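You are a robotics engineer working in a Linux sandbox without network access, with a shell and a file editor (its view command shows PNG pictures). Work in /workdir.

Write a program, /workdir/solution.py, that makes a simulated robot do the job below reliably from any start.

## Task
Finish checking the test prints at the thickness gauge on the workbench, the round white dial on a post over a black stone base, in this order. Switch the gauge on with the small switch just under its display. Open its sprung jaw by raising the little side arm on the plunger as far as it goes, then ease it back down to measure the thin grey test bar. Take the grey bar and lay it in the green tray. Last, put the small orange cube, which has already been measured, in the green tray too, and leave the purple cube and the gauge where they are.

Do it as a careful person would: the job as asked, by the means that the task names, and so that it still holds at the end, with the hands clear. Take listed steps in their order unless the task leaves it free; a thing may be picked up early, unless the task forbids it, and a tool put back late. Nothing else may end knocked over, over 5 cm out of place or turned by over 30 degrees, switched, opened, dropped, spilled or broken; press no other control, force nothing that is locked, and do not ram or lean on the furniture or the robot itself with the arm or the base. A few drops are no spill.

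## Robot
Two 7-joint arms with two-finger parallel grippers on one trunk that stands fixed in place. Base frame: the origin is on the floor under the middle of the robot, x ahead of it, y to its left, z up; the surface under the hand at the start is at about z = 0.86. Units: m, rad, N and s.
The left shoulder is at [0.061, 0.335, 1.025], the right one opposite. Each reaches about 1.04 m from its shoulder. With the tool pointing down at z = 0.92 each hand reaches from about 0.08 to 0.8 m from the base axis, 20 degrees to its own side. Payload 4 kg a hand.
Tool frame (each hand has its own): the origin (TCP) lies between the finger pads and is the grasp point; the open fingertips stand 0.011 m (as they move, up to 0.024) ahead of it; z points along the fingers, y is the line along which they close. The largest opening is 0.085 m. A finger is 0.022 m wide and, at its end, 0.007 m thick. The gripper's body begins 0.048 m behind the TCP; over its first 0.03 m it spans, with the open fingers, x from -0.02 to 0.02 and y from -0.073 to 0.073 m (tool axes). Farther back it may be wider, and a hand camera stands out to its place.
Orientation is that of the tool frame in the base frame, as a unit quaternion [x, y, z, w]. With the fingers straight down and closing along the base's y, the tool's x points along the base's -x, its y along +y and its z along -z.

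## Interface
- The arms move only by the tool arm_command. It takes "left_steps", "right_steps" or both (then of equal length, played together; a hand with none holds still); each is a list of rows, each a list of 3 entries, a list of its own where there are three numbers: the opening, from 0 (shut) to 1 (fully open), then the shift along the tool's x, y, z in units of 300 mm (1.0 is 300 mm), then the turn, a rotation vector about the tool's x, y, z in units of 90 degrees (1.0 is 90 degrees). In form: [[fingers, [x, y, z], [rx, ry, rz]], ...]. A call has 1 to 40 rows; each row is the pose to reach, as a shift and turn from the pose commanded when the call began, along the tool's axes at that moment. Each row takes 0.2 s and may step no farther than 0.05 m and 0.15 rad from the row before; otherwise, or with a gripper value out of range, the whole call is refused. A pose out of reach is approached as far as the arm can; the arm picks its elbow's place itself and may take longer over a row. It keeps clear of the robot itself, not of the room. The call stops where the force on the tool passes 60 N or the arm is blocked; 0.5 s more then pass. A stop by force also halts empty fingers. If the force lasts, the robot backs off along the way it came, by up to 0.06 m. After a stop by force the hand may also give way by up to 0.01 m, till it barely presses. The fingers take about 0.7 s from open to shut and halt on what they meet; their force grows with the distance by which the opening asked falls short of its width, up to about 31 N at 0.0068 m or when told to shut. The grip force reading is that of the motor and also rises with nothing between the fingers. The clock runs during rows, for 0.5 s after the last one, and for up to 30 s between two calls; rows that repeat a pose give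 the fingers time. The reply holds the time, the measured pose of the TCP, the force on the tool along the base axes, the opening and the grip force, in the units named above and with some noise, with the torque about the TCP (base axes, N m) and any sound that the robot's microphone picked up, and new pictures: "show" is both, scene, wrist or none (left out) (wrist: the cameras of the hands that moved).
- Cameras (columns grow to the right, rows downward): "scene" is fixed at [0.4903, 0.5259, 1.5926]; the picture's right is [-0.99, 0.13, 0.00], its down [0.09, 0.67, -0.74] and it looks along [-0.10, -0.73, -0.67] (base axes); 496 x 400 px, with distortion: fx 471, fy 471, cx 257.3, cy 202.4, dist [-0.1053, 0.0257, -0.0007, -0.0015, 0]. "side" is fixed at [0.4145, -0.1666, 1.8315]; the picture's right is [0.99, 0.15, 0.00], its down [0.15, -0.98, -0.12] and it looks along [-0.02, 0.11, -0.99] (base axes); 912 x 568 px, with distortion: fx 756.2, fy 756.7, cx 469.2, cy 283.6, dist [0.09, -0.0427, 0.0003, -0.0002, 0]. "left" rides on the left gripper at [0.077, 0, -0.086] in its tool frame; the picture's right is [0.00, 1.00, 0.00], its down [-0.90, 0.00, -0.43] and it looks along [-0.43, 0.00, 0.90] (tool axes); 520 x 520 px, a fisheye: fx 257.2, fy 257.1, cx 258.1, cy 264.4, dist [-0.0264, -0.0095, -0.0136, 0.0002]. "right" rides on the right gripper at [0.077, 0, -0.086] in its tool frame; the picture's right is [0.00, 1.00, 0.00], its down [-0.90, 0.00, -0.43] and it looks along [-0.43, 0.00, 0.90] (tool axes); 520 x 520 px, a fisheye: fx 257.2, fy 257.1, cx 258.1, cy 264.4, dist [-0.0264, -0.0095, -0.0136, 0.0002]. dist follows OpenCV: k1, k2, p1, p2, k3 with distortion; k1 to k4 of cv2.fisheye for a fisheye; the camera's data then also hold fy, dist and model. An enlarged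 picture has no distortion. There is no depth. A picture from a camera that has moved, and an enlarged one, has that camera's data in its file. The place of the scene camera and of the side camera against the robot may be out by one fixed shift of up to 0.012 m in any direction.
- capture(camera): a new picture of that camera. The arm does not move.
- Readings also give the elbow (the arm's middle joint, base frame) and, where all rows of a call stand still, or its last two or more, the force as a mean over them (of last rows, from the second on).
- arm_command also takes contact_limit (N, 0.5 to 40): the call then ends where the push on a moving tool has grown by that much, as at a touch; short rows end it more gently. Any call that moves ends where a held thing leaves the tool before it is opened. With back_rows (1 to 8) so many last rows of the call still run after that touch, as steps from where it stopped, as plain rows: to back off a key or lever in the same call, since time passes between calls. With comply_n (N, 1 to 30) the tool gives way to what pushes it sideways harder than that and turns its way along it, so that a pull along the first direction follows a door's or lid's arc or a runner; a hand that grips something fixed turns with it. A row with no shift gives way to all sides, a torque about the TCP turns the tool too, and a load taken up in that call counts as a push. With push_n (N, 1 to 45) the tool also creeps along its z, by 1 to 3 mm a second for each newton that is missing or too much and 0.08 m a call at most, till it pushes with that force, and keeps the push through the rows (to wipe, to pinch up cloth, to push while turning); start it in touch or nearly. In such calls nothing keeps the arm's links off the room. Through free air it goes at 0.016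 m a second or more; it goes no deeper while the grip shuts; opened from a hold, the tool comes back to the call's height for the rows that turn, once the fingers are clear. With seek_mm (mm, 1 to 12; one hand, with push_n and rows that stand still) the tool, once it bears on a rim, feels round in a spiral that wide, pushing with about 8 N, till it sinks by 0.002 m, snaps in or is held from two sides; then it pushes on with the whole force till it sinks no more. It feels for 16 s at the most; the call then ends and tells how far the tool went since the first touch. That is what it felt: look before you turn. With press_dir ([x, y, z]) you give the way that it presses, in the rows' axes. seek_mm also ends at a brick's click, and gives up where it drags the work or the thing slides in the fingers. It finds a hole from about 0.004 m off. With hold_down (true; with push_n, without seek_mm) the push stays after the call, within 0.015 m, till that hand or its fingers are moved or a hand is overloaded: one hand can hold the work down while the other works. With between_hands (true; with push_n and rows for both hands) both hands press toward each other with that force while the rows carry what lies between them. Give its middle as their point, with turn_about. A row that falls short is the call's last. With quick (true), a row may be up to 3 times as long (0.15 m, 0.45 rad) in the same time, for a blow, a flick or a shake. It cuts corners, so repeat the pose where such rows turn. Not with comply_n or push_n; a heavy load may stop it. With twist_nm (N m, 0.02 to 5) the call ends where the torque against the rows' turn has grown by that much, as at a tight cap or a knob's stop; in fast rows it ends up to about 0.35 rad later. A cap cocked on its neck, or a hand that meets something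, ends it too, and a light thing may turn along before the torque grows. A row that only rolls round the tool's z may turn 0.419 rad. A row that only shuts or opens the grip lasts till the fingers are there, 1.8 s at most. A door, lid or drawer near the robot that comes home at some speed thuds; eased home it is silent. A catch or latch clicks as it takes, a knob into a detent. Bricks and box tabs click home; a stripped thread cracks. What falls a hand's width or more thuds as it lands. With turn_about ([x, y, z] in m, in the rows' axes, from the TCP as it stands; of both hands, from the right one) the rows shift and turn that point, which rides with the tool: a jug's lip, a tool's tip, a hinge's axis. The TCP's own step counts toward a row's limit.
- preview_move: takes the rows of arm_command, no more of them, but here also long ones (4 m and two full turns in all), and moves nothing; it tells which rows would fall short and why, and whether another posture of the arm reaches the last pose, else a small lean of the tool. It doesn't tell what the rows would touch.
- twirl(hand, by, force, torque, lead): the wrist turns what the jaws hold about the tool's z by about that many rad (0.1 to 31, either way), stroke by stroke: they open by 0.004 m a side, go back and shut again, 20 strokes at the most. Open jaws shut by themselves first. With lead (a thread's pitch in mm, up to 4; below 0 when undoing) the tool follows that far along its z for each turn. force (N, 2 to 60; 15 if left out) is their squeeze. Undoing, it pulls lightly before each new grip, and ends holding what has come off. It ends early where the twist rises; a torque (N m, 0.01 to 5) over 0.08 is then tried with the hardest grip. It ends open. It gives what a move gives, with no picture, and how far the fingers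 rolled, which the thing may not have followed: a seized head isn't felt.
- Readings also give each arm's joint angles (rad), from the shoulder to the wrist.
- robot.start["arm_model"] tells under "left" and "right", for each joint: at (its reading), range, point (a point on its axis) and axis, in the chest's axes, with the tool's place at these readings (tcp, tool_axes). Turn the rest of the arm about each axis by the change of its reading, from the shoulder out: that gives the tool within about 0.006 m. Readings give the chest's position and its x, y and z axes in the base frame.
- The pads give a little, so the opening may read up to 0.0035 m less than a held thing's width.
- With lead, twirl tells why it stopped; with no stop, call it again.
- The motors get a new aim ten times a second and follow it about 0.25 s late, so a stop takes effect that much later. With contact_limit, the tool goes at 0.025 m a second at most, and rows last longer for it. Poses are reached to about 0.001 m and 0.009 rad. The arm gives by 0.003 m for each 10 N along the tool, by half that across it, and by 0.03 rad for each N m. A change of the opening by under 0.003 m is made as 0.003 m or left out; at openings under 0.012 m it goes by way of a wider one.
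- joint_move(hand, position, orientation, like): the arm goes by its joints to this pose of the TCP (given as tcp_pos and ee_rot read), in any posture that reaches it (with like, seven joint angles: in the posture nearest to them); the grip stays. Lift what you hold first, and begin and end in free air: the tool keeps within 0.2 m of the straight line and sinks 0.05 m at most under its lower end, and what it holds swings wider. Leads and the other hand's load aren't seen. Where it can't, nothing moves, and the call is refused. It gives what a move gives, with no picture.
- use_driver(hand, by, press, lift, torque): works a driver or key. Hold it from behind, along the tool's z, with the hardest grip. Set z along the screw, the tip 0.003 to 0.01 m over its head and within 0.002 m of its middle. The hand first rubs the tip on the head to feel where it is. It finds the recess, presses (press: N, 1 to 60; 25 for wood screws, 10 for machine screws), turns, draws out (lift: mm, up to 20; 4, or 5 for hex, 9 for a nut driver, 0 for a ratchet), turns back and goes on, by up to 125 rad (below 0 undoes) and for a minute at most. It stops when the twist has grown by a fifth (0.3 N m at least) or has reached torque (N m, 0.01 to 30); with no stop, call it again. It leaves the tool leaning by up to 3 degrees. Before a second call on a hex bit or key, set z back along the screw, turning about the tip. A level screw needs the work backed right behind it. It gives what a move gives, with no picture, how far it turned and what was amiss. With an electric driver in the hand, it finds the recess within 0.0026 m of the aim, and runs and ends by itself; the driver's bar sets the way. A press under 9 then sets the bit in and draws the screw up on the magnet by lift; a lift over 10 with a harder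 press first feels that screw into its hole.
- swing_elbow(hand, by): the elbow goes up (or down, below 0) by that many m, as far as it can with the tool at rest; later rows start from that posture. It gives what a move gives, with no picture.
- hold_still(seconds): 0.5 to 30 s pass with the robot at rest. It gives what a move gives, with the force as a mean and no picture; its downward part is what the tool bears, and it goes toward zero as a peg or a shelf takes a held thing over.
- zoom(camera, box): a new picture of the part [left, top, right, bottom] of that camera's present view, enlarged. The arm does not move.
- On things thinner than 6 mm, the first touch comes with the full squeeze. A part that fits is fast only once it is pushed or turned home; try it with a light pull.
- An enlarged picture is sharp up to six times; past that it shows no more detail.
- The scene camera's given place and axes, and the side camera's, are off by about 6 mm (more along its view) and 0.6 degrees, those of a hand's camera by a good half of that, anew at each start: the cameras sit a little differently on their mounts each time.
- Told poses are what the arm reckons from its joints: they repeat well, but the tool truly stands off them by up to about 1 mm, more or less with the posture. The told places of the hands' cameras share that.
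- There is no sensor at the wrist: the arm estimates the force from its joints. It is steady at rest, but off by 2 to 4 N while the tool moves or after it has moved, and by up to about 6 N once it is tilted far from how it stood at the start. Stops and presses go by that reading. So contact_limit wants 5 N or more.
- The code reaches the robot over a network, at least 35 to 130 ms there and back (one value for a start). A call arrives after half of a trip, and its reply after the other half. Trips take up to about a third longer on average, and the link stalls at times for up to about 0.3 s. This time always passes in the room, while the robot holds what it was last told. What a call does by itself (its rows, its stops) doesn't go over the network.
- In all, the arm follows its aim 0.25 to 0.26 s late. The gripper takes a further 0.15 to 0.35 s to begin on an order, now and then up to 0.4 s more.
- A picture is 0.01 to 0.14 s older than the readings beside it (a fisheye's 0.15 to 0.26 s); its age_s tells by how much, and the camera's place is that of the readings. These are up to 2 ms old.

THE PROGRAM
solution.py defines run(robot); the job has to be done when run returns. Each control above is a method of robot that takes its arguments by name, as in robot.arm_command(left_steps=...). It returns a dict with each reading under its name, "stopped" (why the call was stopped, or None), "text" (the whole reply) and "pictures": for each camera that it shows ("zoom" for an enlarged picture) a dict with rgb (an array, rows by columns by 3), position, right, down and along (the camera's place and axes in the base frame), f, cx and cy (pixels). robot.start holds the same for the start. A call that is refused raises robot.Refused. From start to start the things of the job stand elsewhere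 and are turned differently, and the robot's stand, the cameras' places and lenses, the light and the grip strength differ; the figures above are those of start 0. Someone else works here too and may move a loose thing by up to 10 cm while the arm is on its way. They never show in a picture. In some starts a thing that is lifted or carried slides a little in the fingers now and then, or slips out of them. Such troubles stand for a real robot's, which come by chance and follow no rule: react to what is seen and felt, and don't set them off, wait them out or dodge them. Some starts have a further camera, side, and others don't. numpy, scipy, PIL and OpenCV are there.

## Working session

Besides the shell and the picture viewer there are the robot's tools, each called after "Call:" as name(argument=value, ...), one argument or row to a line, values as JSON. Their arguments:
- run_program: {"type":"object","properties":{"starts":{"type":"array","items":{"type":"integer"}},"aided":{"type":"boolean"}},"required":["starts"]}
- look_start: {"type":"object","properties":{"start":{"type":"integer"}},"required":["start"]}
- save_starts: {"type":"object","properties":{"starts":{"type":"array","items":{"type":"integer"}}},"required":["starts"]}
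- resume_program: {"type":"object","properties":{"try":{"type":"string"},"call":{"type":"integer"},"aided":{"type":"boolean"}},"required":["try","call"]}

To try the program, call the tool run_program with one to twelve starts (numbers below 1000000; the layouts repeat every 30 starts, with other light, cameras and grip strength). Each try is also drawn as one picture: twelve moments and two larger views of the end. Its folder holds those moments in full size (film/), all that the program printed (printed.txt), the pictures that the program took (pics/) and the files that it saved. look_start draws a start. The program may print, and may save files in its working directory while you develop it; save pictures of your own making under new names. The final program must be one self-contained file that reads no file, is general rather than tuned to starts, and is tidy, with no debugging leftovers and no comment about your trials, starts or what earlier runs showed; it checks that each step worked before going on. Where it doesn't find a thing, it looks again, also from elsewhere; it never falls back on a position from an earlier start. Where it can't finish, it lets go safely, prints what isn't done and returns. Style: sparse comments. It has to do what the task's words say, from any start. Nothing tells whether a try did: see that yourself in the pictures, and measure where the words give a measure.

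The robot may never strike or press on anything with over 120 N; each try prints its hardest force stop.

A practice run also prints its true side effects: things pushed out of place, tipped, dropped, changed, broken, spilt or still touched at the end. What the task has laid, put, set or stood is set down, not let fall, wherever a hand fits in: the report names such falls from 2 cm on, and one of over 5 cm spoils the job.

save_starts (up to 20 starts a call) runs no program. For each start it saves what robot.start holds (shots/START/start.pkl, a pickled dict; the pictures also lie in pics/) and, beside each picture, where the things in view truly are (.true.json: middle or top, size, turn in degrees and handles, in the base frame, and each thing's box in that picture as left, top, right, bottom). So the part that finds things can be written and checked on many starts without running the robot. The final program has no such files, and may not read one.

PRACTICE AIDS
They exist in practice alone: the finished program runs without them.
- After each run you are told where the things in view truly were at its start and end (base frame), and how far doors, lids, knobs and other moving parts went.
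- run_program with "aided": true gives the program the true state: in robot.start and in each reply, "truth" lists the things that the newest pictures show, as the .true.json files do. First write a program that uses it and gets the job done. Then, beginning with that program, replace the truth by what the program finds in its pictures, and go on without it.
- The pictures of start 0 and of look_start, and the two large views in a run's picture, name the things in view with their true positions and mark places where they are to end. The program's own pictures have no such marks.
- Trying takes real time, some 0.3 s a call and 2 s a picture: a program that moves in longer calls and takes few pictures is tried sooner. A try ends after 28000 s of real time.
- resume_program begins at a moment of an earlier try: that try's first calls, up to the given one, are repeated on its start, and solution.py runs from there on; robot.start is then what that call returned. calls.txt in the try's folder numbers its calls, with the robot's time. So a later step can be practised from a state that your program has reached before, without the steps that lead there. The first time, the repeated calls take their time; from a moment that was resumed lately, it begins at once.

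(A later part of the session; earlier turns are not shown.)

View /tmp/m.png

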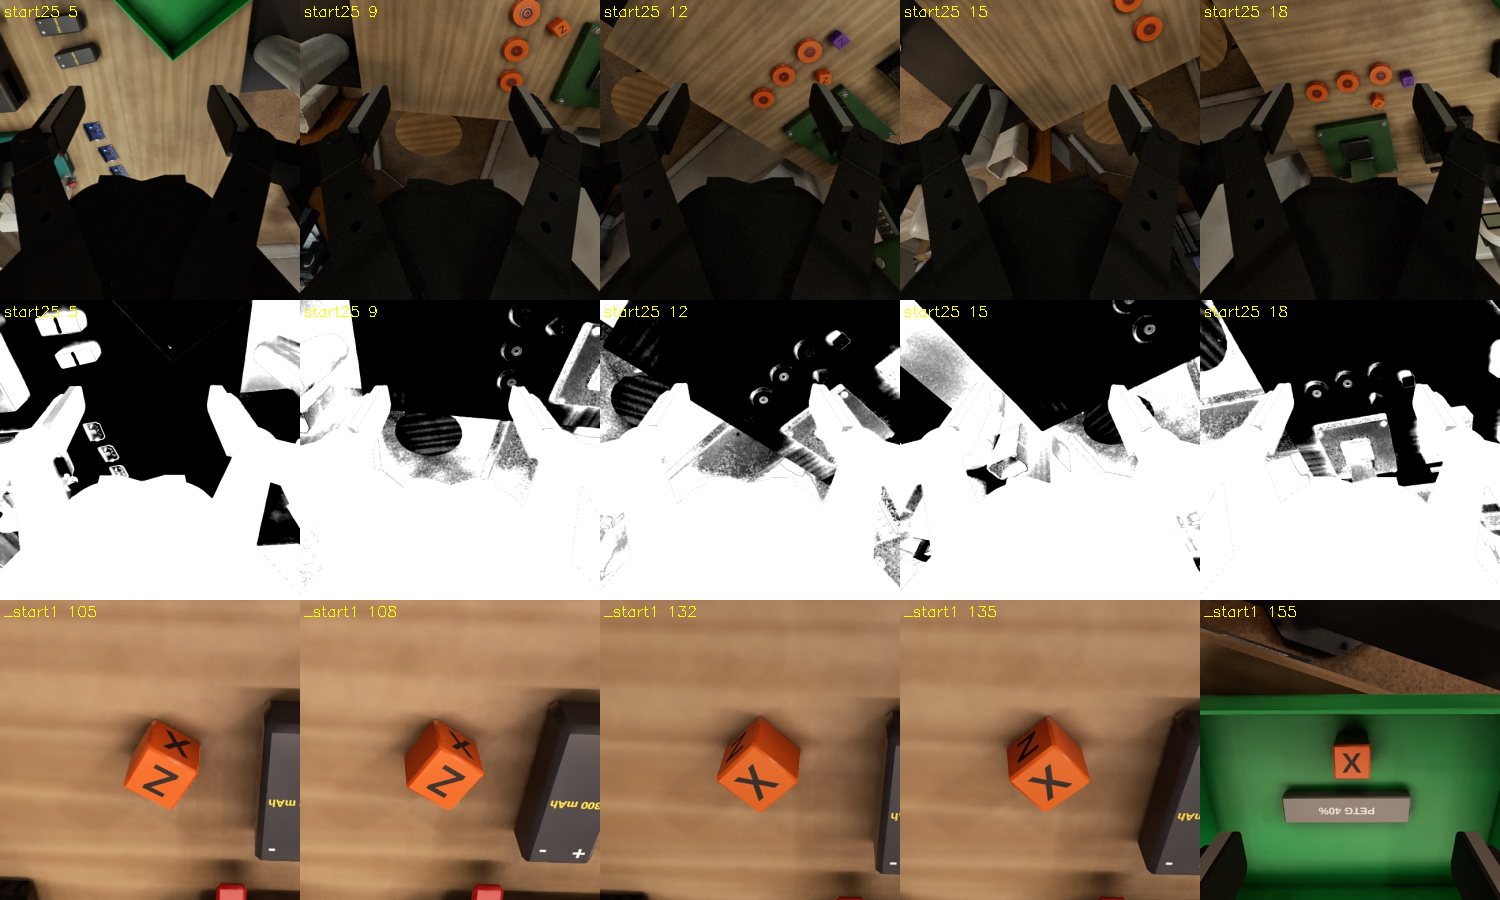

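```bash
cd /workdir && wc -l main.py dev.py && sed -n 1,470p main.py
```

```text
  880 main.py
   84 dev.py
  964 total
"""Switch the thickness gauge on, work its plunger, then lay the grey bar and the orange cube in the green tray."""
import itertools

import cv2
import numpy as np
from scipy.spatial.transform import Rotation as Rot

BENCH = 0.86
UP = np.array([0.0, 0.0, 1.0])
OPEN = 0.085
RANDOM = np.random.default_rng(0)
rad = np.radians
norm = np.linalg.norm


class Setback(Exception):
    """A step did not work."""


# ---------------------------------------------------------------- geometry

def ramp(value, zero, one):
    return np.clip((value - zero) / (one - zero), 0, 1)


def turned(yaw, pitch=0.0, roll=0.0):
    return Rot.from_euler('ZYX', [yaw, pitch, roll]).as_matrix()


def hanging(yaw, tilt=0.0):
    """Fingers down and leaning forward by tilt, camera on the near side."""
    return turned(yaw, np.pi - tilt)


def level(yaw, dip):
    """Fingers forward and dipping a little, camera on top."""
    return Rot.from_euler('ZYZ', [yaw, np.pi / 2 + dip, np.pi]).as_matrix()


def densely(start, way, step, angle):
    poses = []
    for (p0, r0), (p1, r1) in zip([start] + way, way):
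        turn = Rot.from_matrix(r0.T @ r1).as_rotvec()
        count = int(max(norm(p1 - p0) / step, norm(turn) / angle)) + 1
        poses += [(p0 + (p1 - p0) * s, r0 @ Rot.from_rotvec(turn * s).as_matrix())
                  for s in np.arange(1, count + 1) / count]
    return poses


class Box:
    def __init__(self, centre, size, rot=np.eye(3)):
        self.centre, self.size, self.rot = np.array(centre, float), np.array(size, float), rot

    @classmethod
    def span(cls, x, y, z):
        ends = np.array([x, y, z])
        return cls(ends.mean(1), abs(ends[:, 1] - ends[:, 0]))

    def placed(self, pos, rot):
        return Box(pos + rot @ self.centre, self.size, rot @ self.rot)

    def local(self, points):
        return (points - self.centre) @ self.rot

    def extent(self, direction):
        return abs(direction @ self.rot) @ self.size / 2

    def over(self, point):
        return (abs(self.local(point)) < self.size / 2)[:2].all()

    def distance(self, points):
        out = abs(self.local(points)) - self.size / 2
        return norm(np.maximum(out, 0), axis=-1) + np.minimum(out.max(-1), 0)

    def blocks(self, eye, rays, margin):
        start, way = self.local(eye), rays @ self.rot + 1e-9
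        half = self.size / 2 + margin
        a, b = (-half - start) / way, (half - start) / way
        return np.maximum(np.minimum(a, b).max(-1), 0) < np.maximum(a, b).min(-1)

    def skin(self):
        step = 0.008 if self.size.min() < 0.03 else 0.018
        grid = np.array(list(itertools.product(*[np.linspace(-1, 1, int(s / step) + 2) for s in self.size])))
        return self.centre + (grid[abs(grid).max(1) == 1] * self.size / 2) @ self.rot.T


# ---------------------------------------------------------------- shapes

class Kind:
    """A thing to look for: boxes of one colour. Its pose is (x, y, z, yaw, pitch, roll)."""

    def __init__(self, name, colour, *parts):
        self.name, self.colour, self.parts, self.size = name, colour, parts, parts[0].size

    def at(self, pose):
        return self.parts[0].placed(pose[:3], turned(*pose[3:]))


BAR = Kind('grey bar', 'grey', Box([0, 0, 0], [0.1, 0.024, 0.012]))
CUBE = Kind('orange cube', 'orange', Box([0, 0, 0], [0.025] * 3))
TRAY = Kind('green tray', 'green', Box([0, 0, 0], [0.24, 0.18, 0.05]))
TRAY_FLOOR = BENCH + 0.003
TRAY_WALLS = [wall for s in (1, -1) for wall in (Box([s * 0.117, 0, 0], [0.006, 0.18, 0.05]),
                                                 Box([0, s * 0.087, 0], [0.24, 0.006, 0.05]))]

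# The gauge's frame has its origin on the bench under the plunger; the dial faces -x.
STONE = Box.span((-0.055, 0.104), (-0.059, 0.059), (0, 0.035))
DISPLAY = Box.span((-0.0165, -0.015), (-0.0245, 0.0245), (0.189, 0.2068))
GAUGE = Kind('thickness gauge', 'dark', STONE, DISPLAY)
SIDE_ARM_REST, SIDE_ARM_TOP = 0.102, 0.1375
GAUGE_SOLIDS = [
    Box.span((-0.055, 0.105), (-0.06, 0.06), (0, 0.025)),  # the stone, low enough to let fingertips near its top
    Box.span((-0.007, 0.007), (-0.007, 0.007), (0.035, 0.155)),  # plunger
    Box.span((-0.005, 0.005), (-0.07, 0), (0.088, 0.112)),  # side arm
    Box.span((-0.017, 0.016), (-0.034, 0.034), (0.152, 0.22)),  # dial
    Box.span((-0.042, -0.015), (-0.009, 0.009), (0.165, 0.187)),  # switch
    Box.span((0.016, 0.1), (-0.015, 0.015), (0.035, 0.24)),  # post
    Box.span((-0.045, 0.3), (0.13, 0.9), (0, 0.5)),  # the equipment on either side
    Box.span((-0.045, 0.3), (-0.9, -0.13), (0, 0.5)),
]

PADS = Kind('finger pads', 'plain',
            *[Box.span((-0.011, 0.011), (0.0426 * s, 0.0496 * s), (-0.0265, 0.011)) for s in (1, -1)])
WRIST = [Box.span((0.03, 0.1), (-0.025, 0.025), (-0.12, -0.085)),
         Box.span((-0.055, -0.03), (-0.025, 0.025), (-0.122, -0.085)),
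         Box.span((-0.045, 0.077), (-0.045, 0.045), (-0.165, -0.144)),
         Box.span((-0.04, 0.04), (-0.04, 0.04), (-0.33, -0.2))]


def fingertip(gap):
    return 0.024 - 0.013 * (gap / OPEN) ** 2


def gripper(gap):
    tip, pad = fingertip(gap), gap / 2
    boxes = [Box.span((-0.034, 0.034), (-0.04, 0.04), (-0.2, -0.063))]
    for s in (1, -1):
        boxes += [Box.span((-0.011, 0.011), (s * pad, s * (pad + 0.008)), (tip - 0.036, tip)),
                  Box.span((-0.013, 0.013), (s * pad, s * (pad + 0.015)), (tip - 0.04, tip - 0.012)),
                  Box.span((-0.018, 0.018), (s * max(pad - 0.008, 0), s * (pad + 0.027)), (-0.06, tip - 0.04)),
                  Box.span((-0.02, 0.02), (s * 0.025, s * (0.062 + gap / 8)), (-0.1, -0.048))]
    return boxes


def hand_points(gap, *held):
    return np.vstack([box.skin() for box in gripper(gap) + WRIST + list(held)])


# ---------------------------------------------------------------- seeing

# The twelve edges of a box: the axis along each, and the normals of the two faces that meet in it.
EDGES = list(itertools.product(range(3), (-1, 1), (-1, 1)))
EDGE_WAY = np.array([np.eye(3)[k] for k, _, _ in EDGES])
EDGE_FACES = np.array([[s * np.eye(3)[k - 2], t * np.eye(3)[k - 1]] for k, s, t in EDGES])


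class View:
    """A hand camera's picture, with its colours taken relative to the bench's wood."""

    def __init__(self, pic, offset, hidden_by, wood=None):
        self.eye = np.array(pic['position']) + offset
        self.axes = np.array([pic['right'], pic['down'], pic['along']])
        self.focal = np.array([pic['f'], pic.get('fy', pic['f'])])
        self.middle = np.array([pic['cx'], pic['cy']])
        self.lens = pic['dist'] if pic.get('model') == 'fisheye' else None
        rows, cols = self.shape = pic['rgb'].shape[:2]
        grid = np.dstack(np.meshgrid(np.arange(1.5, cols, 4), np.arange(1.5, rows, 4)))
        self.rays = self.ray(grid)
        self.known = ~self.covered(hidden_by, 0.003)
        if self.lens is not None:
            self.known &= self.full(norm(grid - self.middle, axis=2) < 0.485 * rows)
        rgb = cv2.GaussianBlur(np.asarray(pic['rgb'], np.float32), (0, 0), 0.7) + 6
        tone = np.log(np.dstack([rgb[..., 0] / rgb[..., 1], rgb[..., 2] / rgb[..., 1], rgb.mean(2)]))
        self.wood = self.wood_tone(tone) if wood is None else wood
        red, blue, light = (tone - self.wood).transpose(2, 0, 1)
        shade = np.minimum(light, 0)
        green = ramp(red, -0.5, -0.8) * ramp(blue, 0.3, 0.1)
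        grey = (ramp(blue - red - 0.15 * shade, 0.21, 0.33) * ramp(light, -0.95, -0.6)
                * ramp(red, -0.48, -0.36) * ramp(red, 0.08, 0.0) * ramp(blue, 0.65, 0.5))
        maps = {
            'light': light,
            'green': green,
            'grey': grey,
            'orange': ramp(red + 0.2 * shade, 0.11, 0.21) * ramp(blue + 0.15 * red, 0.03, -0.03),
            'dark': ramp(light - 0.5 * np.clip(blue - red, 0, 0.5), -0.7, -1.2),
            'plain': np.maximum(grey, ramp(light, -0.4, -0.9)) * (1 - green),
            'wood': (abs(red + 0.15 * shade) < 0.17) & (abs(blue - 0.1 * shade) < 0.18) & (light > -1.1),
        }
        self.maps = {name: np.where(self.known, m, np.nan).astype(np.float32) for name, m in maps.items()}

    def wood_tone(self, tone):
        ground = self.on_plane(self.rays, BENCH)
        bench = self.full((abs(ground[..., 0] - 0.5) < 0.3) & (abs(ground[..., 1]) < 0.6)) & self.known
        woody = bench & (abs(tone[..., 0] - 0.26) < 0.24) & (abs(tone[..., 1] + 0.37) < 0.27) & (tone[..., 2] > 3.7)
        return np.median(tone[woody if woody.sum() > 500 else self.known], axis=0)

    def bend(self, angle):
        return angle * np.polyval([*self.lens[::-1], 1], angle ** 2)

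    def project(self, points):
        cam = (points - self.eye) @ self.axes.T
        if self.lens is None:
            flat = cam[..., :2] / np.maximum(cam[..., 2:], 1e-6)
        else:
            off = norm(cam[..., :2], axis=-1, keepdims=True) + 1e-9
            flat = cam[..., :2] / off * self.bend(np.minimum(np.arctan2(off, cam[..., 2:]), 1.3))
        return flat * self.focal + self.middle

    def ray(self, pixels):
        flat = (pixels - self.middle) / self.focal
        if self.lens is not None:
            off = norm(flat, axis=-1, keepdims=True) + 1e-9
            angles = np.linspace(0, 1.3, 80)
            flat = flat / off * np.tan(np.interp(off, self.bend(angles), angles))
        return np.concatenate([flat, np.ones_like(flat[..., :1])], -1) @ self.axes

    def on_plane(self, rays, z):
        return self.eye + rays * (z - self.eye[2]) / np.minimum(rays[..., 2:], -1e-6)

    def full(self, coarse):
        return cv2.resize(coarse.astype(np.float32), self.shape[::-1]) > 0.5

    def covered(self, boxes, margin):
        mask = np.zeros(self.rays.shape[:2], bool)
        for box in boxes:
            mask |= box.blocks(self.eye, self.rays, margin)
        return self.full(mask)

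    def sample(self, name, points):
        pixels = self.project(points).astype(np.float32)
        values = cv2.remap(self.maps[name], pixels.reshape(-1, pixels.shape[-2], 2), None, cv2.INTER_LINEAR,
                           borderValue=np.nan)
        return values.reshape(pixels.shape[:-1])

    def outline(self, colour, size, centres, rots, reach):
        """For each pose of a box: the share of its outline where the colour ends, and the share that is in sight."""
        half = size / 2
        eye = np.einsum('nij,ni->nj', rots, self.eye - centres)
        facing = np.einsum('nk,efk->nef', eye, EDGE_FACES) > abs(EDGE_FACES) @ half
        pose, edge = np.nonzero(facing[..., 0] != facing[..., 1])
        middle, way = EDGE_FACES.sum(1)[edge] * half, EDGE_WAY[edge] * half
        normal = np.cross(way, middle - eye[pose])
        length = norm(normal, axis=1)
        normal *= (np.sign((normal * middle).sum(1)) / length)[:, None]
        middle, way, normal = (np.einsum('nij,nj->ni', rots[pose], v)[:, None] for v in (middle, way, normal))
        points = centres[pose][:, None] + middle + way * np.linspace(-0.9, 0.9, 10)[:, None]
        blur = 2.6 * norm(eye, axis=1)[pose, None, None] / self.focal[0]
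        offset = normal * np.maximum(reach, blur) * np.tile([0.4, 1.0], 5)[:, None]
        step = self.sample(colour, points - offset) - self.sample(colour, points + offset)
        total = np.bincount(pose, length, len(centres)) + 1e-12
        return [np.bincount(pose, length * part.mean(1), len(centres)) / total
                for part in (np.nan_to_num(step), np.isfinite(step))]

    def mark_free(self, tray, known_things):
        """Map how far each pixel is from anything that stands on the bench or lies in the tray."""
        free = (self.maps['wood'] > 0.5) | (self.maps['green'] > 0.3) & self.covered([tray], 0.004)
        free |= self.covered(known_things, 0.004) & self.known
        free = cv2.morphologyEx(free.astype(np.uint8), cv2.MORPH_CLOSE, np.ones((3, 3), np.uint8))
        self.maps['room'] = cv2.distanceTransform(free, cv2.DIST_L2, 5)

    def room(self, points):
        return np.nan_to_num(self.sample('room', points)) * norm(points - self.eye, axis=1) / self.focal[0]


def match(views, kind, poses, reach):
    if len(poses) > 4000:
        return np.hstack([match(views, kind, some, reach) for some in np.array_split(poses, 2)])
    rots = Rot.from_euler('ZYX', poses[:, 3:]).as_matrix()
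    return np.mean([view.outline(kind.colour, part.size, poses[:, :3] + rots @ part.centre, rots, reach)
                    for view in views for part in kind.parts], axis=0)


def fit(views, kind, pose, spread, finest=0.001, tries=1500):
    """Search round a pose, ever more narrowly, for the outline that fits best; gives the pose and its quality."""
    spread = np.array(spread, float)
    poses = pose + spread * RANDOM.uniform(-1, 1, (tries, 6))
    for reach in np.geomspace(max(min(kind.size[1] / 3, spread[0]), finest), finest, 16):
        best = poses[np.argsort(-match(views, kind, poses, reach)[0])[:16]]
        spread = spread * 0.76
        moves = spread * RANDOM.normal(size=(160, 6)) * RANDOM.uniform(0.05, 0.5, (160, 1))
        poses = np.vstack([best, np.repeat(best, 10, 0) + moves])
    fits, seen = match(views, kind, best[:1], max(finest, 0.0025))[:, 0]
    return best[0], float(fits / max(seen, 0.4))


def search(views, kind, heights, near=(0.5, 0.0), within=0.62, turn=np.pi / 2):
    """Try the outline wherever the kind's colour shows; gives distinct (pose, quality), the best first."""
    points = [np.empty((0, 3))]
    for view in views:
        rows, cols = np.nonzero(view.maps[kind.colour] > 0.6)
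        if len(rows):
            pick = RANDOM.integers(len(rows), size=60000)
            points.append(view.on_plane(view.ray(np.c_[cols[pick], rows[pick]]),
                                        BENCH + RANDOM.uniform(*heights, (len(pick), 1))))
    points = np.vstack(points)
    points = points[(norm(points[:, :2] - near[:2], axis=1) < within) & (abs(points[:, 0] - 0.52) < 0.38)]
    points = RANDOM.permutation(points)[:12000]
    if not len(points):
        return []
    poses = np.c_[points - kind.parts[0].centre, RANDOM.uniform(-turn, turn, len(points)), np.zeros((len(points), 2))]
    reach = min(kind.size[1] / 4, 0.015)
    poses = poses[np.argsort(-match(views, kind, poses, reach)[0])]
    loose = float(heights[1] > heights[0])
    spread = [2 * reach, 2 * reach, 0.012 * loose, 0.3, 0.4 * loose, 0.3 * loose]
    found = []
    while len(poses) and len(found) < 5:
        found.append(fit(views, kind, poses[0], spread, 0.003, 300))
        poses = poses[norm(poses[:, :2] - poses[0, :2], axis=1) > 0.02 + 0.3 * kind.size[0]]
    return sorted(found, key=lambda one: -one[1])


# ---------------------------------------------------------------- the arms

class Arm:
    """One arm. A stance is (position, yaw, tilt) of the hanging hand; a way is a list of (position, rotation)."""

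    def __init__(self, robot, hand):
        self.robot, self.hand = robot, hand
        self.side = 1 if hand == 'left' else -1
        self.shoulder = np.array([0.061, 0.335 * self.side, 1.025])
        self.grip, self.held = 1.0, None
        self.mount, self.mount_quality = np.zeros(3), 0.3
        self.read(robot.start)

    def read(self, reply):
        self.pos = np.array(reply[self.hand + '_tcp_pos'])
        self.rot = Rot.from_quat(reply[self.hand + '_ee_rot']).as_matrix()
        self.force = np.array(reply[self.hand + '_wrist_force'])
        self.gap = reply[self.hand + '_finger_gap']
        self.stopped = reply.get('stopped')

    def row(self, pos, rot):
        turn = Rot.from_matrix(self.rot.T @ rot).as_rotvec()
        return [self.grip, (self.rot.T @ (pos - self.pos) / 0.3).tolist(), (turn / (np.pi / 2)).tolist()]

    def command(self, rows, **limits):
        self.read(self.robot.arm_command(**{self.hand + '_steps': rows}, **limits))
        if self.held is not None and self.gap < 0.006:
            self.held = None
            raise Setback('it slipped out of the fingers')

    def attempt(self, way, step=0.035, rest=0, **limits):
        """Follow a way; tells whether the hand got to its end."""
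        poses = densely((self.pos, self.rot), way, step, 0.12) + way[-1:] * rest
        while poses:
            rows = []
            while poses and len(rows) < 40 and Rot.from_matrix(self.rot.T @ poses[0][1]).magnitude() < 2.8:
                rows.append(self.row(*poses.pop(0)))
            if not rows:
                return False
            self.command(rows, **limits)
            if self.stopped:
                return False
        pos, rot = way[-1]
        return norm(self.pos - pos) < 0.008 and Rot.from_matrix(self.rot.T @ rot).magnitude() < 0.08

    def follow(self, way, **how):
        if not self.attempt(way, **how):
            raise Setback(f'the {self.hand} hand did not get through ({self.stopped or "out of reach"})')

    def shift(self, by, **how):
        return self.attempt([(self.pos + by, self.rot)], **how)

    def fingers(self, gap):
        self.grip, self.held = min(gap / OPEN, 1.0), None
        self.command([[self.grip, [0, 0, 0], [0, 0, 0]]] * 3)

    def repose(self, pos, rot, like):
        self.read(self.robot.joint_move(hand=self.hand, position=list(pos), like=like,
                                        orientation=Rot.from_matrix(rot).as_quat().tolist()))
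        if norm(self.pos - pos) > 0.01:
            raise Setback(f'the {self.hand} arm could not change its posture')

    def reaches(self, way):
        rows = [self.row(*pose) for pose in way]
        return len(rows) <= 40 and 'every row' in self.robot.preview_move(**{self.hand + '_steps': rows})['text']

    def azimuth(self, pos):
        return np.arctan2(pos[1] - self.shoulder[1], pos[0] - self.shoulder[0])

    def wound(self, pos, yaw):
        """The hand's turn outward from the line of the arm; the last joint can't carry it across that line."""
        return (self.side * (yaw - self.azimuth(pos)) + 0.1) % (2 * np.pi) - 0.1

    def stance(self, pos, wound, tilt):
        return np.array(pos), self.azimuth(pos) + self.side * wound, tilt

    def now(self):
        return self.pos, np.arctan2(-self.rot[0, 1], self.rot[1, 1]), np.arctan2(-self.rot[2, 0], -self.rot[2, 2])

    def strain(self, pos, yaw, tilt):
        """How awkward a stance is for this arm; infinite where it can't be taken."""
        wrist = pos - 0.31 * hanging(yaw, tilt)[:, 2] - self.shoulder
        wound = self.wound(pos, yaw)
        if not (0.3 < norm(wrist) < 0.72 and wrist[0] > 0.08 and rad(15) < wound < rad(340)):
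            return np.inf
        return (0.3 * ramp(norm(wrist), 0.62, 0.72) + 0.3 * ramp(norm(wrist[:2]), 0.25, 0.1)
                + 0.2 * ramp(wound, rad(28), rad(15)) + 0.05 * wound)

    def route(self, start, goal, lag=1.0):
        """The way between two stances; with lag above 1 the turn comes before the travel, below 1 after it."""
        (p0, yaw0, tilt0), (p1, yaw1, tilt1) = start, goal
        w0, w1 = self.wound(p0, yaw0), self.wound(p1, yaw1)
        count = int(max(abs(w1 - w0) / 0.6, norm(p1 - p0) / 0.12)) + 1
        stances = [self.stance(p0 + (p1 - p0) * s ** lag, w0 + (w1 - w0) * s, tilt0 + (tilt1 - tilt0) * s)
                   for s in np.arange(1, count + 1) / count]
        return [(pos, hanging(yaw, tilt)) for pos, yaw, tilt in stances]

    def shape(self):
        return [box.placed(self.pos, self.rot) for box in gripper(self.gap) + ([self.held] if self.held else [])]

    def look(self):
        return View(self.robot.capture(camera=self.hand)['pictures'][self.hand], self.rot @ self.mount, self.shape())

    def zoom(self, view, point, radius, hidden_by=None):
        half = int(np.clip(radius / norm(point - view.eye) * view.focal[0], 44, 150))
        u, v = (int(c) for c in np.clip(view.project(point), half, np.array(view.shape[::-1]) - half - 1))
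        pic = self.robot.zoom(camera=self.hand, box=[u - half, v - half, u + half, v + half])['pictures']['zoom']
        return View(pic, self.rot @ self.mount, self.shape() if hidden_by is None else hidden_by, view.wood)

    def calibrate(self):
        """Find how the camera sits on its mount from where it sees the open finger pads."""
        view = self.zoom(self.look(), self.pos, 0.06, hidden_by=[])
        true = np.r_[self.pos, Rot.from_matrix(self.rot).as_euler('ZYX')]
        seen, quality = fit([view], PADS, true, [0.016, 0.016, 0.016, 0, 0, 0], 0.0008, 3000)
        if quality > self.mount_quality:
            self.mount, self.mount_quality = self.mount + (true - seen)[:3] @ self.rot, quality
        return self.mount_quality > 0.5


# ---------------------------------------------------------------- the job

class Grasp:
    """A way to hold a thing, in a frame that has x along the thing and z up from it."""

    def __init__(self, thing, axis, along, lean):
        self.yaw, self.slope, self.lean = np.arctan2(axis[1], axis[0]), np.arcsin(axis[2]), lean
        frame = turned(self.yaw, -self.slope)
        self.width, self.depth = 2 * thing.extent(frame[:, 1]), thing.extent(frame[:, 2])
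        self.opening = self.width + 0.018
        sink = (self.depth - 0.002 - 0.011 * abs(np.sin(lean))) / np.cos(lean)
        self.offset = np.array([along, 0, 0]) + (sink - fingertip(self.width)) * hanging(0, lean)[:, 2]
        self.stance = thing.centre + frame @ self.offset, self.yaw, self.slope + lean
        self.pos, self.rot = self.stance[0], hanging(*self.stance[1:])
        self.held = thing.placed(-self.pos @ self.rot, self.rot.T)

    def back(self, distance):
        return (self.pos - distance * self.rot[:, 2], *self.stance[1:])

    def laid(self, spot, yaw):
        return spot + turned(yaw) @ self.offset + self.depth * UP, yaw, self.lean


class Job:
    LOOKOUTS = [((0.36, 0.18, 1.22), 15), ((0.44, 0.3, 1.2), 10), ((0.47, 0.14, 1.16), 5)]
    PARKED = (0.3, 0.45, 1.2)
    GAUGE_LOOKOUTS = [(0.48, -0.07, 1.13), (0.52, 0.03, 1.15), (0.54, -0.16, 1.15)]
    HOVER, CARRY = 0.07, 0.08

    def __init__(self, robot):
        self.left, self.right = self.arms = Arm(robot, 'left'), Arm(robot, 'right')
        self.gauge = self.tray = self.reading = None
        self.views = []

    # ---- moving about

    def at_gauge(self, x, y, z):
        return np.r_[self.gauge[:2], BENCH] + turned(self.gauge[3]) @ [x, y, z]

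    def from_gauge(self, points):
```

```bash
cd /workdir && sed -n 470,950p main.py
```

```text
    def from_gauge(self, points):
        return (points - self.at_gauge(0, 0, 0)) @ turned(self.gauge[3])

    def clearance(self, points, way):
        """The least room that points of the tool frame have at these poses."""
        points = np.vstack([pos + points @ rot.T for pos, rot in way])
        solids = [box.placed(self.at_gauge(0, 0, 0), turned(self.gauge[3])) for box in GAUGE_SOLIDS]
        solids += [wall.placed(self.tray[:3], turned(self.tray[3])) for wall in TRAY_WALLS]
        room = min(points[:, 2].min() - BENCH + 0.012, *(box.distance(points).min() for box in solids))
        low = points[points[:, 2] < BENCH + 0.036][:30000]
        if len(low):
            room = min(room, np.max([view.room(low) for view in self.views], axis=0).min())
        return room

    def mark_free(self, *things):
        for view in self.views:
            view.mark_free(TRAY.at(self.tray), [GAUGE.at(self.gauge), *things])

    def clear_route(self, arm, start, goal, points):
        for lag in (1, 3, 0.35):
            way = arm.route(start, goal, lag)
            if self.clearance(points, densely((start[0], hanging(*start[1:])), way, 0.03, 0.25)) > 0.005:
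                return way

    def withdraw(self, arm, pos, tilt):
        """Back out and up from the work, then go to a high place on the arm's own side."""
        if arm.pos[2] < BENCH + 0.14:
            arm.shift(-arm.rot[:, 2] * (BENCH + 0.15 - arm.pos[2]), step=0.025)
        goal = arm.stance(np.multiply(pos, [1, arm.side, 1]), rad(30), rad(tilt))
        if norm(arm.pos - goal[0]) > 0.01 or Rot.from_matrix(arm.rot.T @ hanging(*goal[1:])).magnitude() > 0.1:
            arm.attempt(arm.route(arm.now(), goal, 0.6))
        if arm.held is None and arm.grip < 1:
            arm.fingers(OPEN)

    def clear_for(self, arm):
        self.withdraw(self.right if arm is self.left else self.left, self.PARKED, 0)

    def let_go(self):
        for arm in self.arms:
            if arm.held is not None:
                arm.held = None
                arm.shift(UP * (BENCH + 0.02 - arm.pos[2]), step=0.003, contact_limit=6)
            if arm.grip == 0 and arm.rot[2, 2] < -0.5:
                arm.fingers(0.045)

    # ---- the gauge

    def get_ready(self):
        for arm in self.arms:
            self.withdraw(arm, self.LOOKOUTS[0][0], 0)
        for arm in self.arms:
            for wound in (110, 75, 150, 40):
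                arm.follow(arm.route(arm.now(), arm.stance([0.38, 0.18 * arm.side, 1.1], rad(wound), 0)))
                if arm.calibrate():
                    break
            self.withdraw(arm, self.PARKED if arm is self.left else self.LOOKOUTS[0][0], 0)
        self.right.repose([0.54, -0.13, 1.15], level(rad(20), rad(5)), [0.5, 0.1, 0, 2.2, -0.2, -0.7, 0.2])

    def leave_gauge(self):
        arm = self.right
        if arm.rot[2, 2] > -0.5:
            arm.shift(np.array([min(0.56 - arm.pos[0], 0), 0, 0]), step=0.015)
            arm.follow([(np.array([0.54, -0.13, 1.15]), level(rad(20), rad(5)))])
            arm.repose([0.38, -0.17, 1.2], hanging(0), [0.47, 0.1, 0, 1.3, 0, 1.75, 2.65])

    def find_gauge(self):
        arm = self.right
        for pos in self.GAUGE_LOOKOUTS:
            arm.attempt([(np.array(pos), level(0, rad(20)))])
            view = arm.look()
            for pose, _ in search([view], GAUGE, (STONE.centre[2],) * 2, turn=0.5)[:3]:
                close = arm.zoom(view, pose[:3] + [0, 0, 0.11], 0.14)
                pose, quality = fit([close], GAUGE, pose, [0.02, 0.02, 0.006, 0.15, 0, 0])
                if quality > 0.42:
                    self.gauge = pose
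                    return
        raise Setback('the gauge was not found')

    def face_gauge(self):
        """Stand before the gauge, measure where it is, and give a straightened picture of its display."""
        arm = self.right
        for _ in range(3):
            if self.gauge is None:
                self.find_gauge()
            arm.follow([(self.at_gauge(-0.14, 0, 0.17), level(self.gauge[3], rad(15)))])
            arm.fingers(OPEN)
            view = arm.look()
            pose, quality = fit([arm.zoom(view, self.at_gauge(-0.03, 0, 0.115), 0.11)], GAUGE, self.gauge,
                                [0.015, 0.015, 0.006, 0.1, 0, 0])
            self.gauge = pose if quality > 0.42 else None
            if self.gauge is not None:
                y, z = np.meshgrid(np.linspace(0.0195, -0.0195, 100), np.linspace(0.2022, 0.193, 24))
                points = pose[:3] + np.dstack([np.full_like(y, -0.0155), y, z]) @ turned(pose[3]).T
                return np.nan_to_num(arm.zoom(view, points[12, 50], 0.04).sample('light', points))
        raise Setback('the gauge was not found')

    def poke(self, *points):
        """Poses that put the upper edge of the shut fingertips at these points of the gauge's frame."""
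        rot = level(self.gauge[3], rad(15))
        return [(self.at_gauge(*point) - rot @ [0.011, 0, fingertip(0)], rot) for point in points]

    def switch_on(self):
        arm = self.right
        for depth in (-0.029, -0.026, -0.033, None):
            self.reading = self.face_gauge()
            if np.ptp(np.percentile(self.reading, [15, 85])) > 0.42:
                return
            if depth is None:
                raise Setback('the display stays blank')
            arm.fingers(0)
            arm.follow(self.poke((-0.07, 0, 0.145)), step=0.02)
            if arm.attempt(self.poke((depth, 0, 0.145)), step=0.004, contact_limit=10):
                arm.attempt(self.poke((depth, 0, 0.17)), step=0.002, contact_limit=20)
            arm.follow(self.poke((-0.036, 0, min(0.16, arm.pos[2] - BENCH)), (-0.1, 0, 0.16)), step=0.015)

    def raise_side_arm(self, x, y):
        """Lift until the hand stalls against a growing force; tells whether that stop was felt."""
        arm = self.right
        if not arm.attempt(self.poke((x, y, SIDE_ARM_TOP - 0.006)), step=0.002, rest=3, contact_limit=20):
            return False
        spring = arm.force[2]
        for _ in range(16):
            height = arm.pos[2]
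            arm.shift(UP * 0.001, step=0.0004, rest=3)
            if spring - arm.force[2] > 2.8 and arm.pos[2] - height < 0.0005:
                return True
        return False

    def measure(self):
        arm, x, y, under = self.right, 0.012, -0.04, SIDE_ARM_REST - 0.014
        for _ in range(3):
            arm.fingers(0)
            arm.follow(self.poke((-0.05, y, under)), step=0.025)
            topped = (arm.attempt(self.poke((x, y, under)), step=0.005, contact_limit=10)
                      and self.raise_side_arm(x, y))
            arm.shift(UP * (self.poke((x, y, under))[0][0][2] - arm.pos[2]), step=0.002, rest=5)
            arm.follow(self.poke((-0.07, y, under)), step=0.015)
            digits = self.reading[3:-3, 4:50]
            same = cv2.matchTemplate(self.face_gauge()[:, :54], digits, cv2.TM_CCOEFF_NORMED).max()
            if topped and same > 0.7:
                return
        raise Setback('the plunger did not come back onto the bar' if topped else 'no top stop was felt')

    # ---- finding the prints

    def survey(self, first=0):
        """Look down on the bench with both hands and find the tray."""
        for k in range(first, first + len(self.LOOKOUTS)):
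            for arm in sorted(self.arms, key=lambda one: one.side * one.pos[1]):
                self.withdraw(arm, *self.LOOKOUTS[k % len(self.LOOKOUTS)])
            self.views = [arm.look() for arm in self.arms]
            found = search(self.views, TRAY, (TRAY.size[2] / 2,) * 2)
            if found and found[0][1] > 0.45:
                self.tray = found[0][0]
                self.mark_free()
                return
        raise Setback('the green tray was not found')

    def support(self, point):
        if GAUGE.at(self.gauge).over(point):
            return BENCH + STONE.size[2]
        return TRAY_FLOOR if TRAY.at(self.tray).over(point) else BENCH

    def refine(self, views, kind, pose):
        """The best pose near a rough one: lying flat if that fits about as well, else leaning on something."""
        free, quality = fit(views, kind, pose, [0.014, 0.014, 0.014, 0.3, 0.35, 0.5])
        options = [(quality - 0.1, quality, free)]
        for roll in (0, np.pi / 2) if kind is BAR else (0,):
            flat, quality = fit(views, kind, np.r_[free[:4], 0, roll], [0.01, 0.01, 0.01, 0.8 if kind is CUBE else 0.1, 0, 0])
            resting = self.support(flat[:3]) + kind.at(flat).extent(UP)
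            if abs(flat[2] - resting) < 0.009:
                options.append((quality - 0.03 * roll, quality, np.r_[flat[:2], resting, flat[3:]]))
        _, quality, pose = max(options, key=lambda option: option[0])
        return pose, quality

    def inspect(self, kind, rough, variety):
        """Look at a place closely from two sides; gives the thing's pose if it is there."""
        points, options = hand_points(OPEN), []
        for arm, wound, tilt in itertools.product(self.arms, rad([30, 60, 100, 330]), rad([0, 15, 30])):
            _, yaw, _ = arm.stance(rough[:3], wound, tilt)
            rot = hanging(yaw, tilt)
            stances = [(rough[:3] - rot @ [0, aside, 0.16], yaw, tilt) for aside in (-0.035, 0.035)]
            strain = sum(arm.strain(*stance) for stance in stances) + 0.4 * tilt + variety * RANDOM.uniform(0, 0.4)
            if np.isfinite(strain) and self.clearance(points, [(stance[0], rot) for stance in stances]) > 0.015:
                options.append((strain, arm, stances))
        for _, arm, stances in sorted(options, key=lambda option: option[0])[:8]:
            self.clear_for(arm)
            way = self.clear_route(arm, arm.now(), stances[0], points)
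            if way and arm.reaches(way + [(stances[1][0], way[-1][1])]):
                break
        else:
            return None
        close = []
        for way in way, [(stances[1][0], way[-1][1])]:
            arm.follow(way)
            self.views.append(arm.look())
            close.append(arm.zoom(self.views[-1], rough[:3], kind.size[0] / 2 + 0.05))
        found = search(close, kind, (0.006, 0.055), rough, 0.06)
        if found:
            pose, quality = self.refine(close, kind, found[0][0])
            if quality > 0.6:
                return pose

    def locate(self, kind, near):
        """Find a thing, first near where it should be; places that failed a close look rank lower."""
        failed = []
        for k in range(5):
            self.survey(k)
            found = search(self.views, kind, (0.006, 0.05), near, 0.15) if near is not None else []
            found = [(pose, quality + 0.15) for pose, quality in found]
            if k or near is None:
                found += search(self.views, kind, (0.006, 0.05) if k else (kind.size[2] / 2,) * 2)
            if found:
                rough, _ = max(found, key=lambda one: one[1] - 0.2 * sum(norm((one[0] - bad)[:2]) < 0.03 for bad in failed))
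                pose = self.inspect(kind, rough, min(k, 1))
                if pose is not None:
                    return pose
                failed.append(rough)
        raise Setback(f'the {kind.name} was not found')

    def in_tray(self, kind, pose):
        return TRAY.at(self.tray).over(pose[:3]) and pose[2] + kind.at(pose).extent(UP) < TRAY_FLOOR + 0.04

    # ---- picking and laying

    def grasps(self, kind, thing):
        """Grasps with room for the hand, the easiest first."""
        axes = thing.rot.T[:1] if kind is BAR else thing.rot.T
        alongs = (0, -0.015, 0.015, -0.027, 0.027, -0.036, 0.036) if kind is BAR else (0,)
        options = []
        for axis, along, lean in itertools.product([*axes, *-axes], alongs, rad([0, -12, 12, 21, 29])):
            if abs(axis[2]) > 0.7:
                continue
            grasp = Grasp(thing, axis, along, lean)
            strains = [arm.strain(*grasp.stance) + arm.strain(*grasp.back(self.HOVER)) for arm in self.arms]
            if np.isfinite(strains).any():
                room = self.clearance(hand_points(grasp.opening),
                                      [(grasp.back(d)[0], grasp.rot) for d in (0, 0.02, 0.045, self.HOVER)])
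                cost = 120 * max(0.011 - room, 0) + 0.6 * abs(lean) + 6 * abs(along)
                options += [(cost + strain / 2 + 0.3 * norm((self.tray[:3] - arm.shoulder)[:2]), arm, grasp)
                            for arm, strain in zip(self.arms, strains) if np.isfinite(strain) and room > 0.001]
        return [option[1:] for option in sorted(options, key=lambda option: option[0])]

    def way_out(self, thing, grasp):
        """Positions for the hand: out from under the plunger, up, and back from the gauge to carrying height."""
        steps, corners = [grasp.pos], self.from_gauge(thing.skin())
        if thing.distance(self.at_gauge(0, 0, thing.centre[2] - BENCH)) < 0.003:
            steps.append(steps[-1] + turned(self.gauge[3]) @ [0, 0.02 - corners[:, 1].min(), 0])
        rise = self.CARRY - corners[:, 2].min()
        steps.append(steps[-1] + UP * max(rise - 0.015, 0.01))
        steps.append(steps[-1] + turned(self.gauge[3]) @ [-max(corners[:, 0].max() + 0.07, 0), 0, 0])
        steps.append(steps[-1] + UP * 0.015)
        return steps[1:]

    def laying_ways(self, arm, grasp, start):
        """Yield (way to above a free spot in the tray, the hand's position down there), the best first."""
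        options = []
        for u, v, turn in itertools.product(np.arange(-0.075, 0.08, 0.015), np.arange(-0.045, 0.05, 0.015), range(24)):
            spot = np.r_[self.tray[:2], TRAY_FLOOR] + turned(self.tray[3]) @ [u, v, 0]
            pos, yaw, tilt = grasp.laid(spot, self.tray[3] + rad(15 * turn))
            swing = abs(arm.wound(pos, yaw) - arm.wound(*start[:2]))
            cost = arm.strain(pos, yaw, tilt) + arm.strain(pos + self.CARRY * UP, yaw, tilt)
            options.append((cost + 0.1 * swing + 6 * np.hypot(u, v), pos, yaw, tilt))
        options = sorted((option for option in options if np.isfinite(option[0])), key=lambda option: option[0])
        letting_go, carrying = hand_points(grasp.opening, grasp.held), hand_points(grasp.width, grasp.held)
        letting_go = letting_go[(letting_go @ hanging(0, grasp.lean).T)[:, 2] < 0.06]
        rooms = {}
        for wanted in (0.013, 0.006):
            for k, (_, pos, yaw, tilt) in enumerate(options):
                if k not in rooms:
                    rooms[k] = self.clearance(letting_go, [(pos, hanging(yaw, tilt))])
                if rooms[k] > wanted:
                    rooms[k] = -1
                    way = self.clear_route(arm, start, (pos + self.CARRY * UP, yaw, tilt), carrying)
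                    if way:
                        yield way, pos

    def plan(self, kind, thing):
        self.mark_free(thing)
        for arm, grasp in self.grasps(kind, thing)[:40]:
            out = self.way_out(thing, grasp)
            ways = list(itertools.islice(self.laying_ways(arm, grasp, (out[-1], *grasp.stance[1:])), 0, 12, 4))
            if not ways:
                continue
            if arm.pos[2] > 1.15:
                self.clear_for(arm)
            there = self.clear_route(arm, arm.now(), grasp.back(self.HOVER), hand_points(OPEN))
            if not there:
                continue
            picking = there + [(pos, grasp.rot) for pos in [grasp.pos] + out]
            if arm.reaches(picking) and any(arm.reaches(picking + way + [(pos, way[-1][1])]) for way, pos in ways):
                return arm, grasp, there
        raise Setback(f'no way to take the {kind.name} was found')

    def pick(self, kind, pose):
        thing = kind.at(pose)
        arm, grasp, there = self.plan(kind, thing)
        arm.follow(there)
        view = arm.zoom(arm.look(), thing.centre, kind.size[0] / 2 + 0.04)
        now, quality = fit([view], kind, pose, [0.008, 0.008, 0.002, 0.1, 0, 0])
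        if quality < 0.5:
            raise Setback(f'the {kind.name} is no longer there')
        goal = grasp.pos + (now - pose)[:3] * [1, 1, 0]
        arm.fingers(grasp.opening)
        arm.follow([(goal - 0.04 * grasp.rot[:, 2], grasp.rot)], step=0.015)
        arm.attempt([(goal, grasp.rot)], step=0.004, contact_limit=8)
        if norm(arm.pos - goal) > 0.006:
            raise Setback(f'the fingers met something beside the {kind.name}')
        arm.fingers(0)
        if min(abs(arm.gap - kind.size)) > 0.005:
            raise Setback(f'the fingers did not get the {kind.name}')
        arm.held = grasp.held
        out = [(pos + goal - grasp.pos, grasp.rot) for pos in self.way_out(thing, grasp)]
        if len(out) > 3:
            arm.follow([out.pop(0)], step=0.003, contact_limit=15)
        arm.follow(out, step=0.015)
        return arm, grasp

    def lay(self, kind, arm, grasp):
        for _ in range(3):
            for way, pos in itertools.islice(self.laying_ways(arm, grasp, arm.now()), 0, 60, 4):
                if arm.reaches(way + [(pos, way[-1][1])]):
                    break
            else:
                raise Setback('no free spot in the tray can be reached')
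            arm.follow(way, step=0.025)
            tray, quality = fit([arm.look()], TRAY, self.tray, [0.015, 0.015, 0, 0.1, 0, 0], 0.002)
            if quality > 0.5 and norm(tray[:2] - self.tray[:2]) < 0.01:
                break
            self.survey()
            self.clear_for(arm)
        else:
            raise Setback('the tray does not stay in its place')
        rot = way[-1][1]
        arm.follow([(pos + 0.025 * UP, rot)], step=0.012)
        for limit in (6, 10):
            arm.attempt([(pos - 0.01 * UP, rot)], step=0.002, contact_limit=limit)
            if arm.pos[2] < pos[2] + 0.004:
                break
        laid = arm.held.placed(arm.pos, arm.rot)
        arm.fingers(grasp.opening)
        arm.follow([(arm.pos + 0.06 * UP, rot), (arm.pos + 0.06 * UP - 0.04 * rot[:, 2], rot)], step=0.02)
        arm.fingers(OPEN)
        return laid.centre

    def seen_in_tray(self, kind, views, near, within):
        found = search(views, kind, (0.009, 0.016), near, within)
        return bool(found) and found[0][1] > 0.5 and self.in_tray(kind, found[0][0])

    def put_in_tray(self, kind, near, set_down=False):
        trouble = None
        for _ in range(6):
            pose = self.locate(kind, near)
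            if set_down and self.in_tray(kind, pose):
                return
            near, set_down = pose, False
            try:
                arm, grasp = self.pick(kind, pose)
                near, set_down = self.lay(kind, arm, grasp), True
                if self.seen_in_tray(kind, [arm.zoom(arm.look(), near, 0.09)], near, 0.06):
                    return
            except Setback as setback:
                trouble = setback
                print(f'{kind.name}: {trouble}; trying again')
                arm = min(self.arms, key=lambda one: one.pos[2])
                if arm.grip == 0:
                    near = arm.pos
                self.let_go()
        raise trouble or Setback(f'the {kind.name} does not stay in the tray')

    def put_bar(self):
        self.leave_gauge()
        self.put_in_tray(BAR, self.at_gauge(-0.02, 0, 0))

    def put_cube(self):
        self.put_in_tray(CUBE, None)

    def check_tray(self):
        self.survey()
        for kind in BAR, CUBE:
            if not self.seen_in_tray(kind, self.views, self.tray, 0.15):
                self.put_in_tray(kind, self.tray, set_down=True)
                self.survey()

    def stand_clear(self):
        self.let_go()
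        self.leave_gauge()
        for arm in self.arms:
            if arm.pos[2] < 1.15:
                self.withdraw(arm, *self.LOOKOUTS[0])


def run(robot):
    job = Job(robot)
    steps = [('get the arms ready', job.get_ready),
             ('switch the gauge on', job.switch_on),
             ('raise the plunger and ease it back down', job.measure),
             ('lay the grey bar in the tray', job.put_bar),
             ('put the orange cube in the tray', job.put_cube),
             ('check that both lie in the tray', job.check_tray)]
    try:
        while steps:
            steps[0][1]()
            steps.pop(0)
        print('Done: the gauge is on, the bar is measured, and bar and cube lie in the tray.')
    except (Setback, robot.Refused) as trouble:
        print(f'Stopped, because {trouble}. Not done: ' + '; '.join(what for what, _ in steps) + '.')
        try:
            job.stand_clear()
        except (Setback, robot.Refused) as more:
            print(f'The hands could not be moved clear: {more}.')
```

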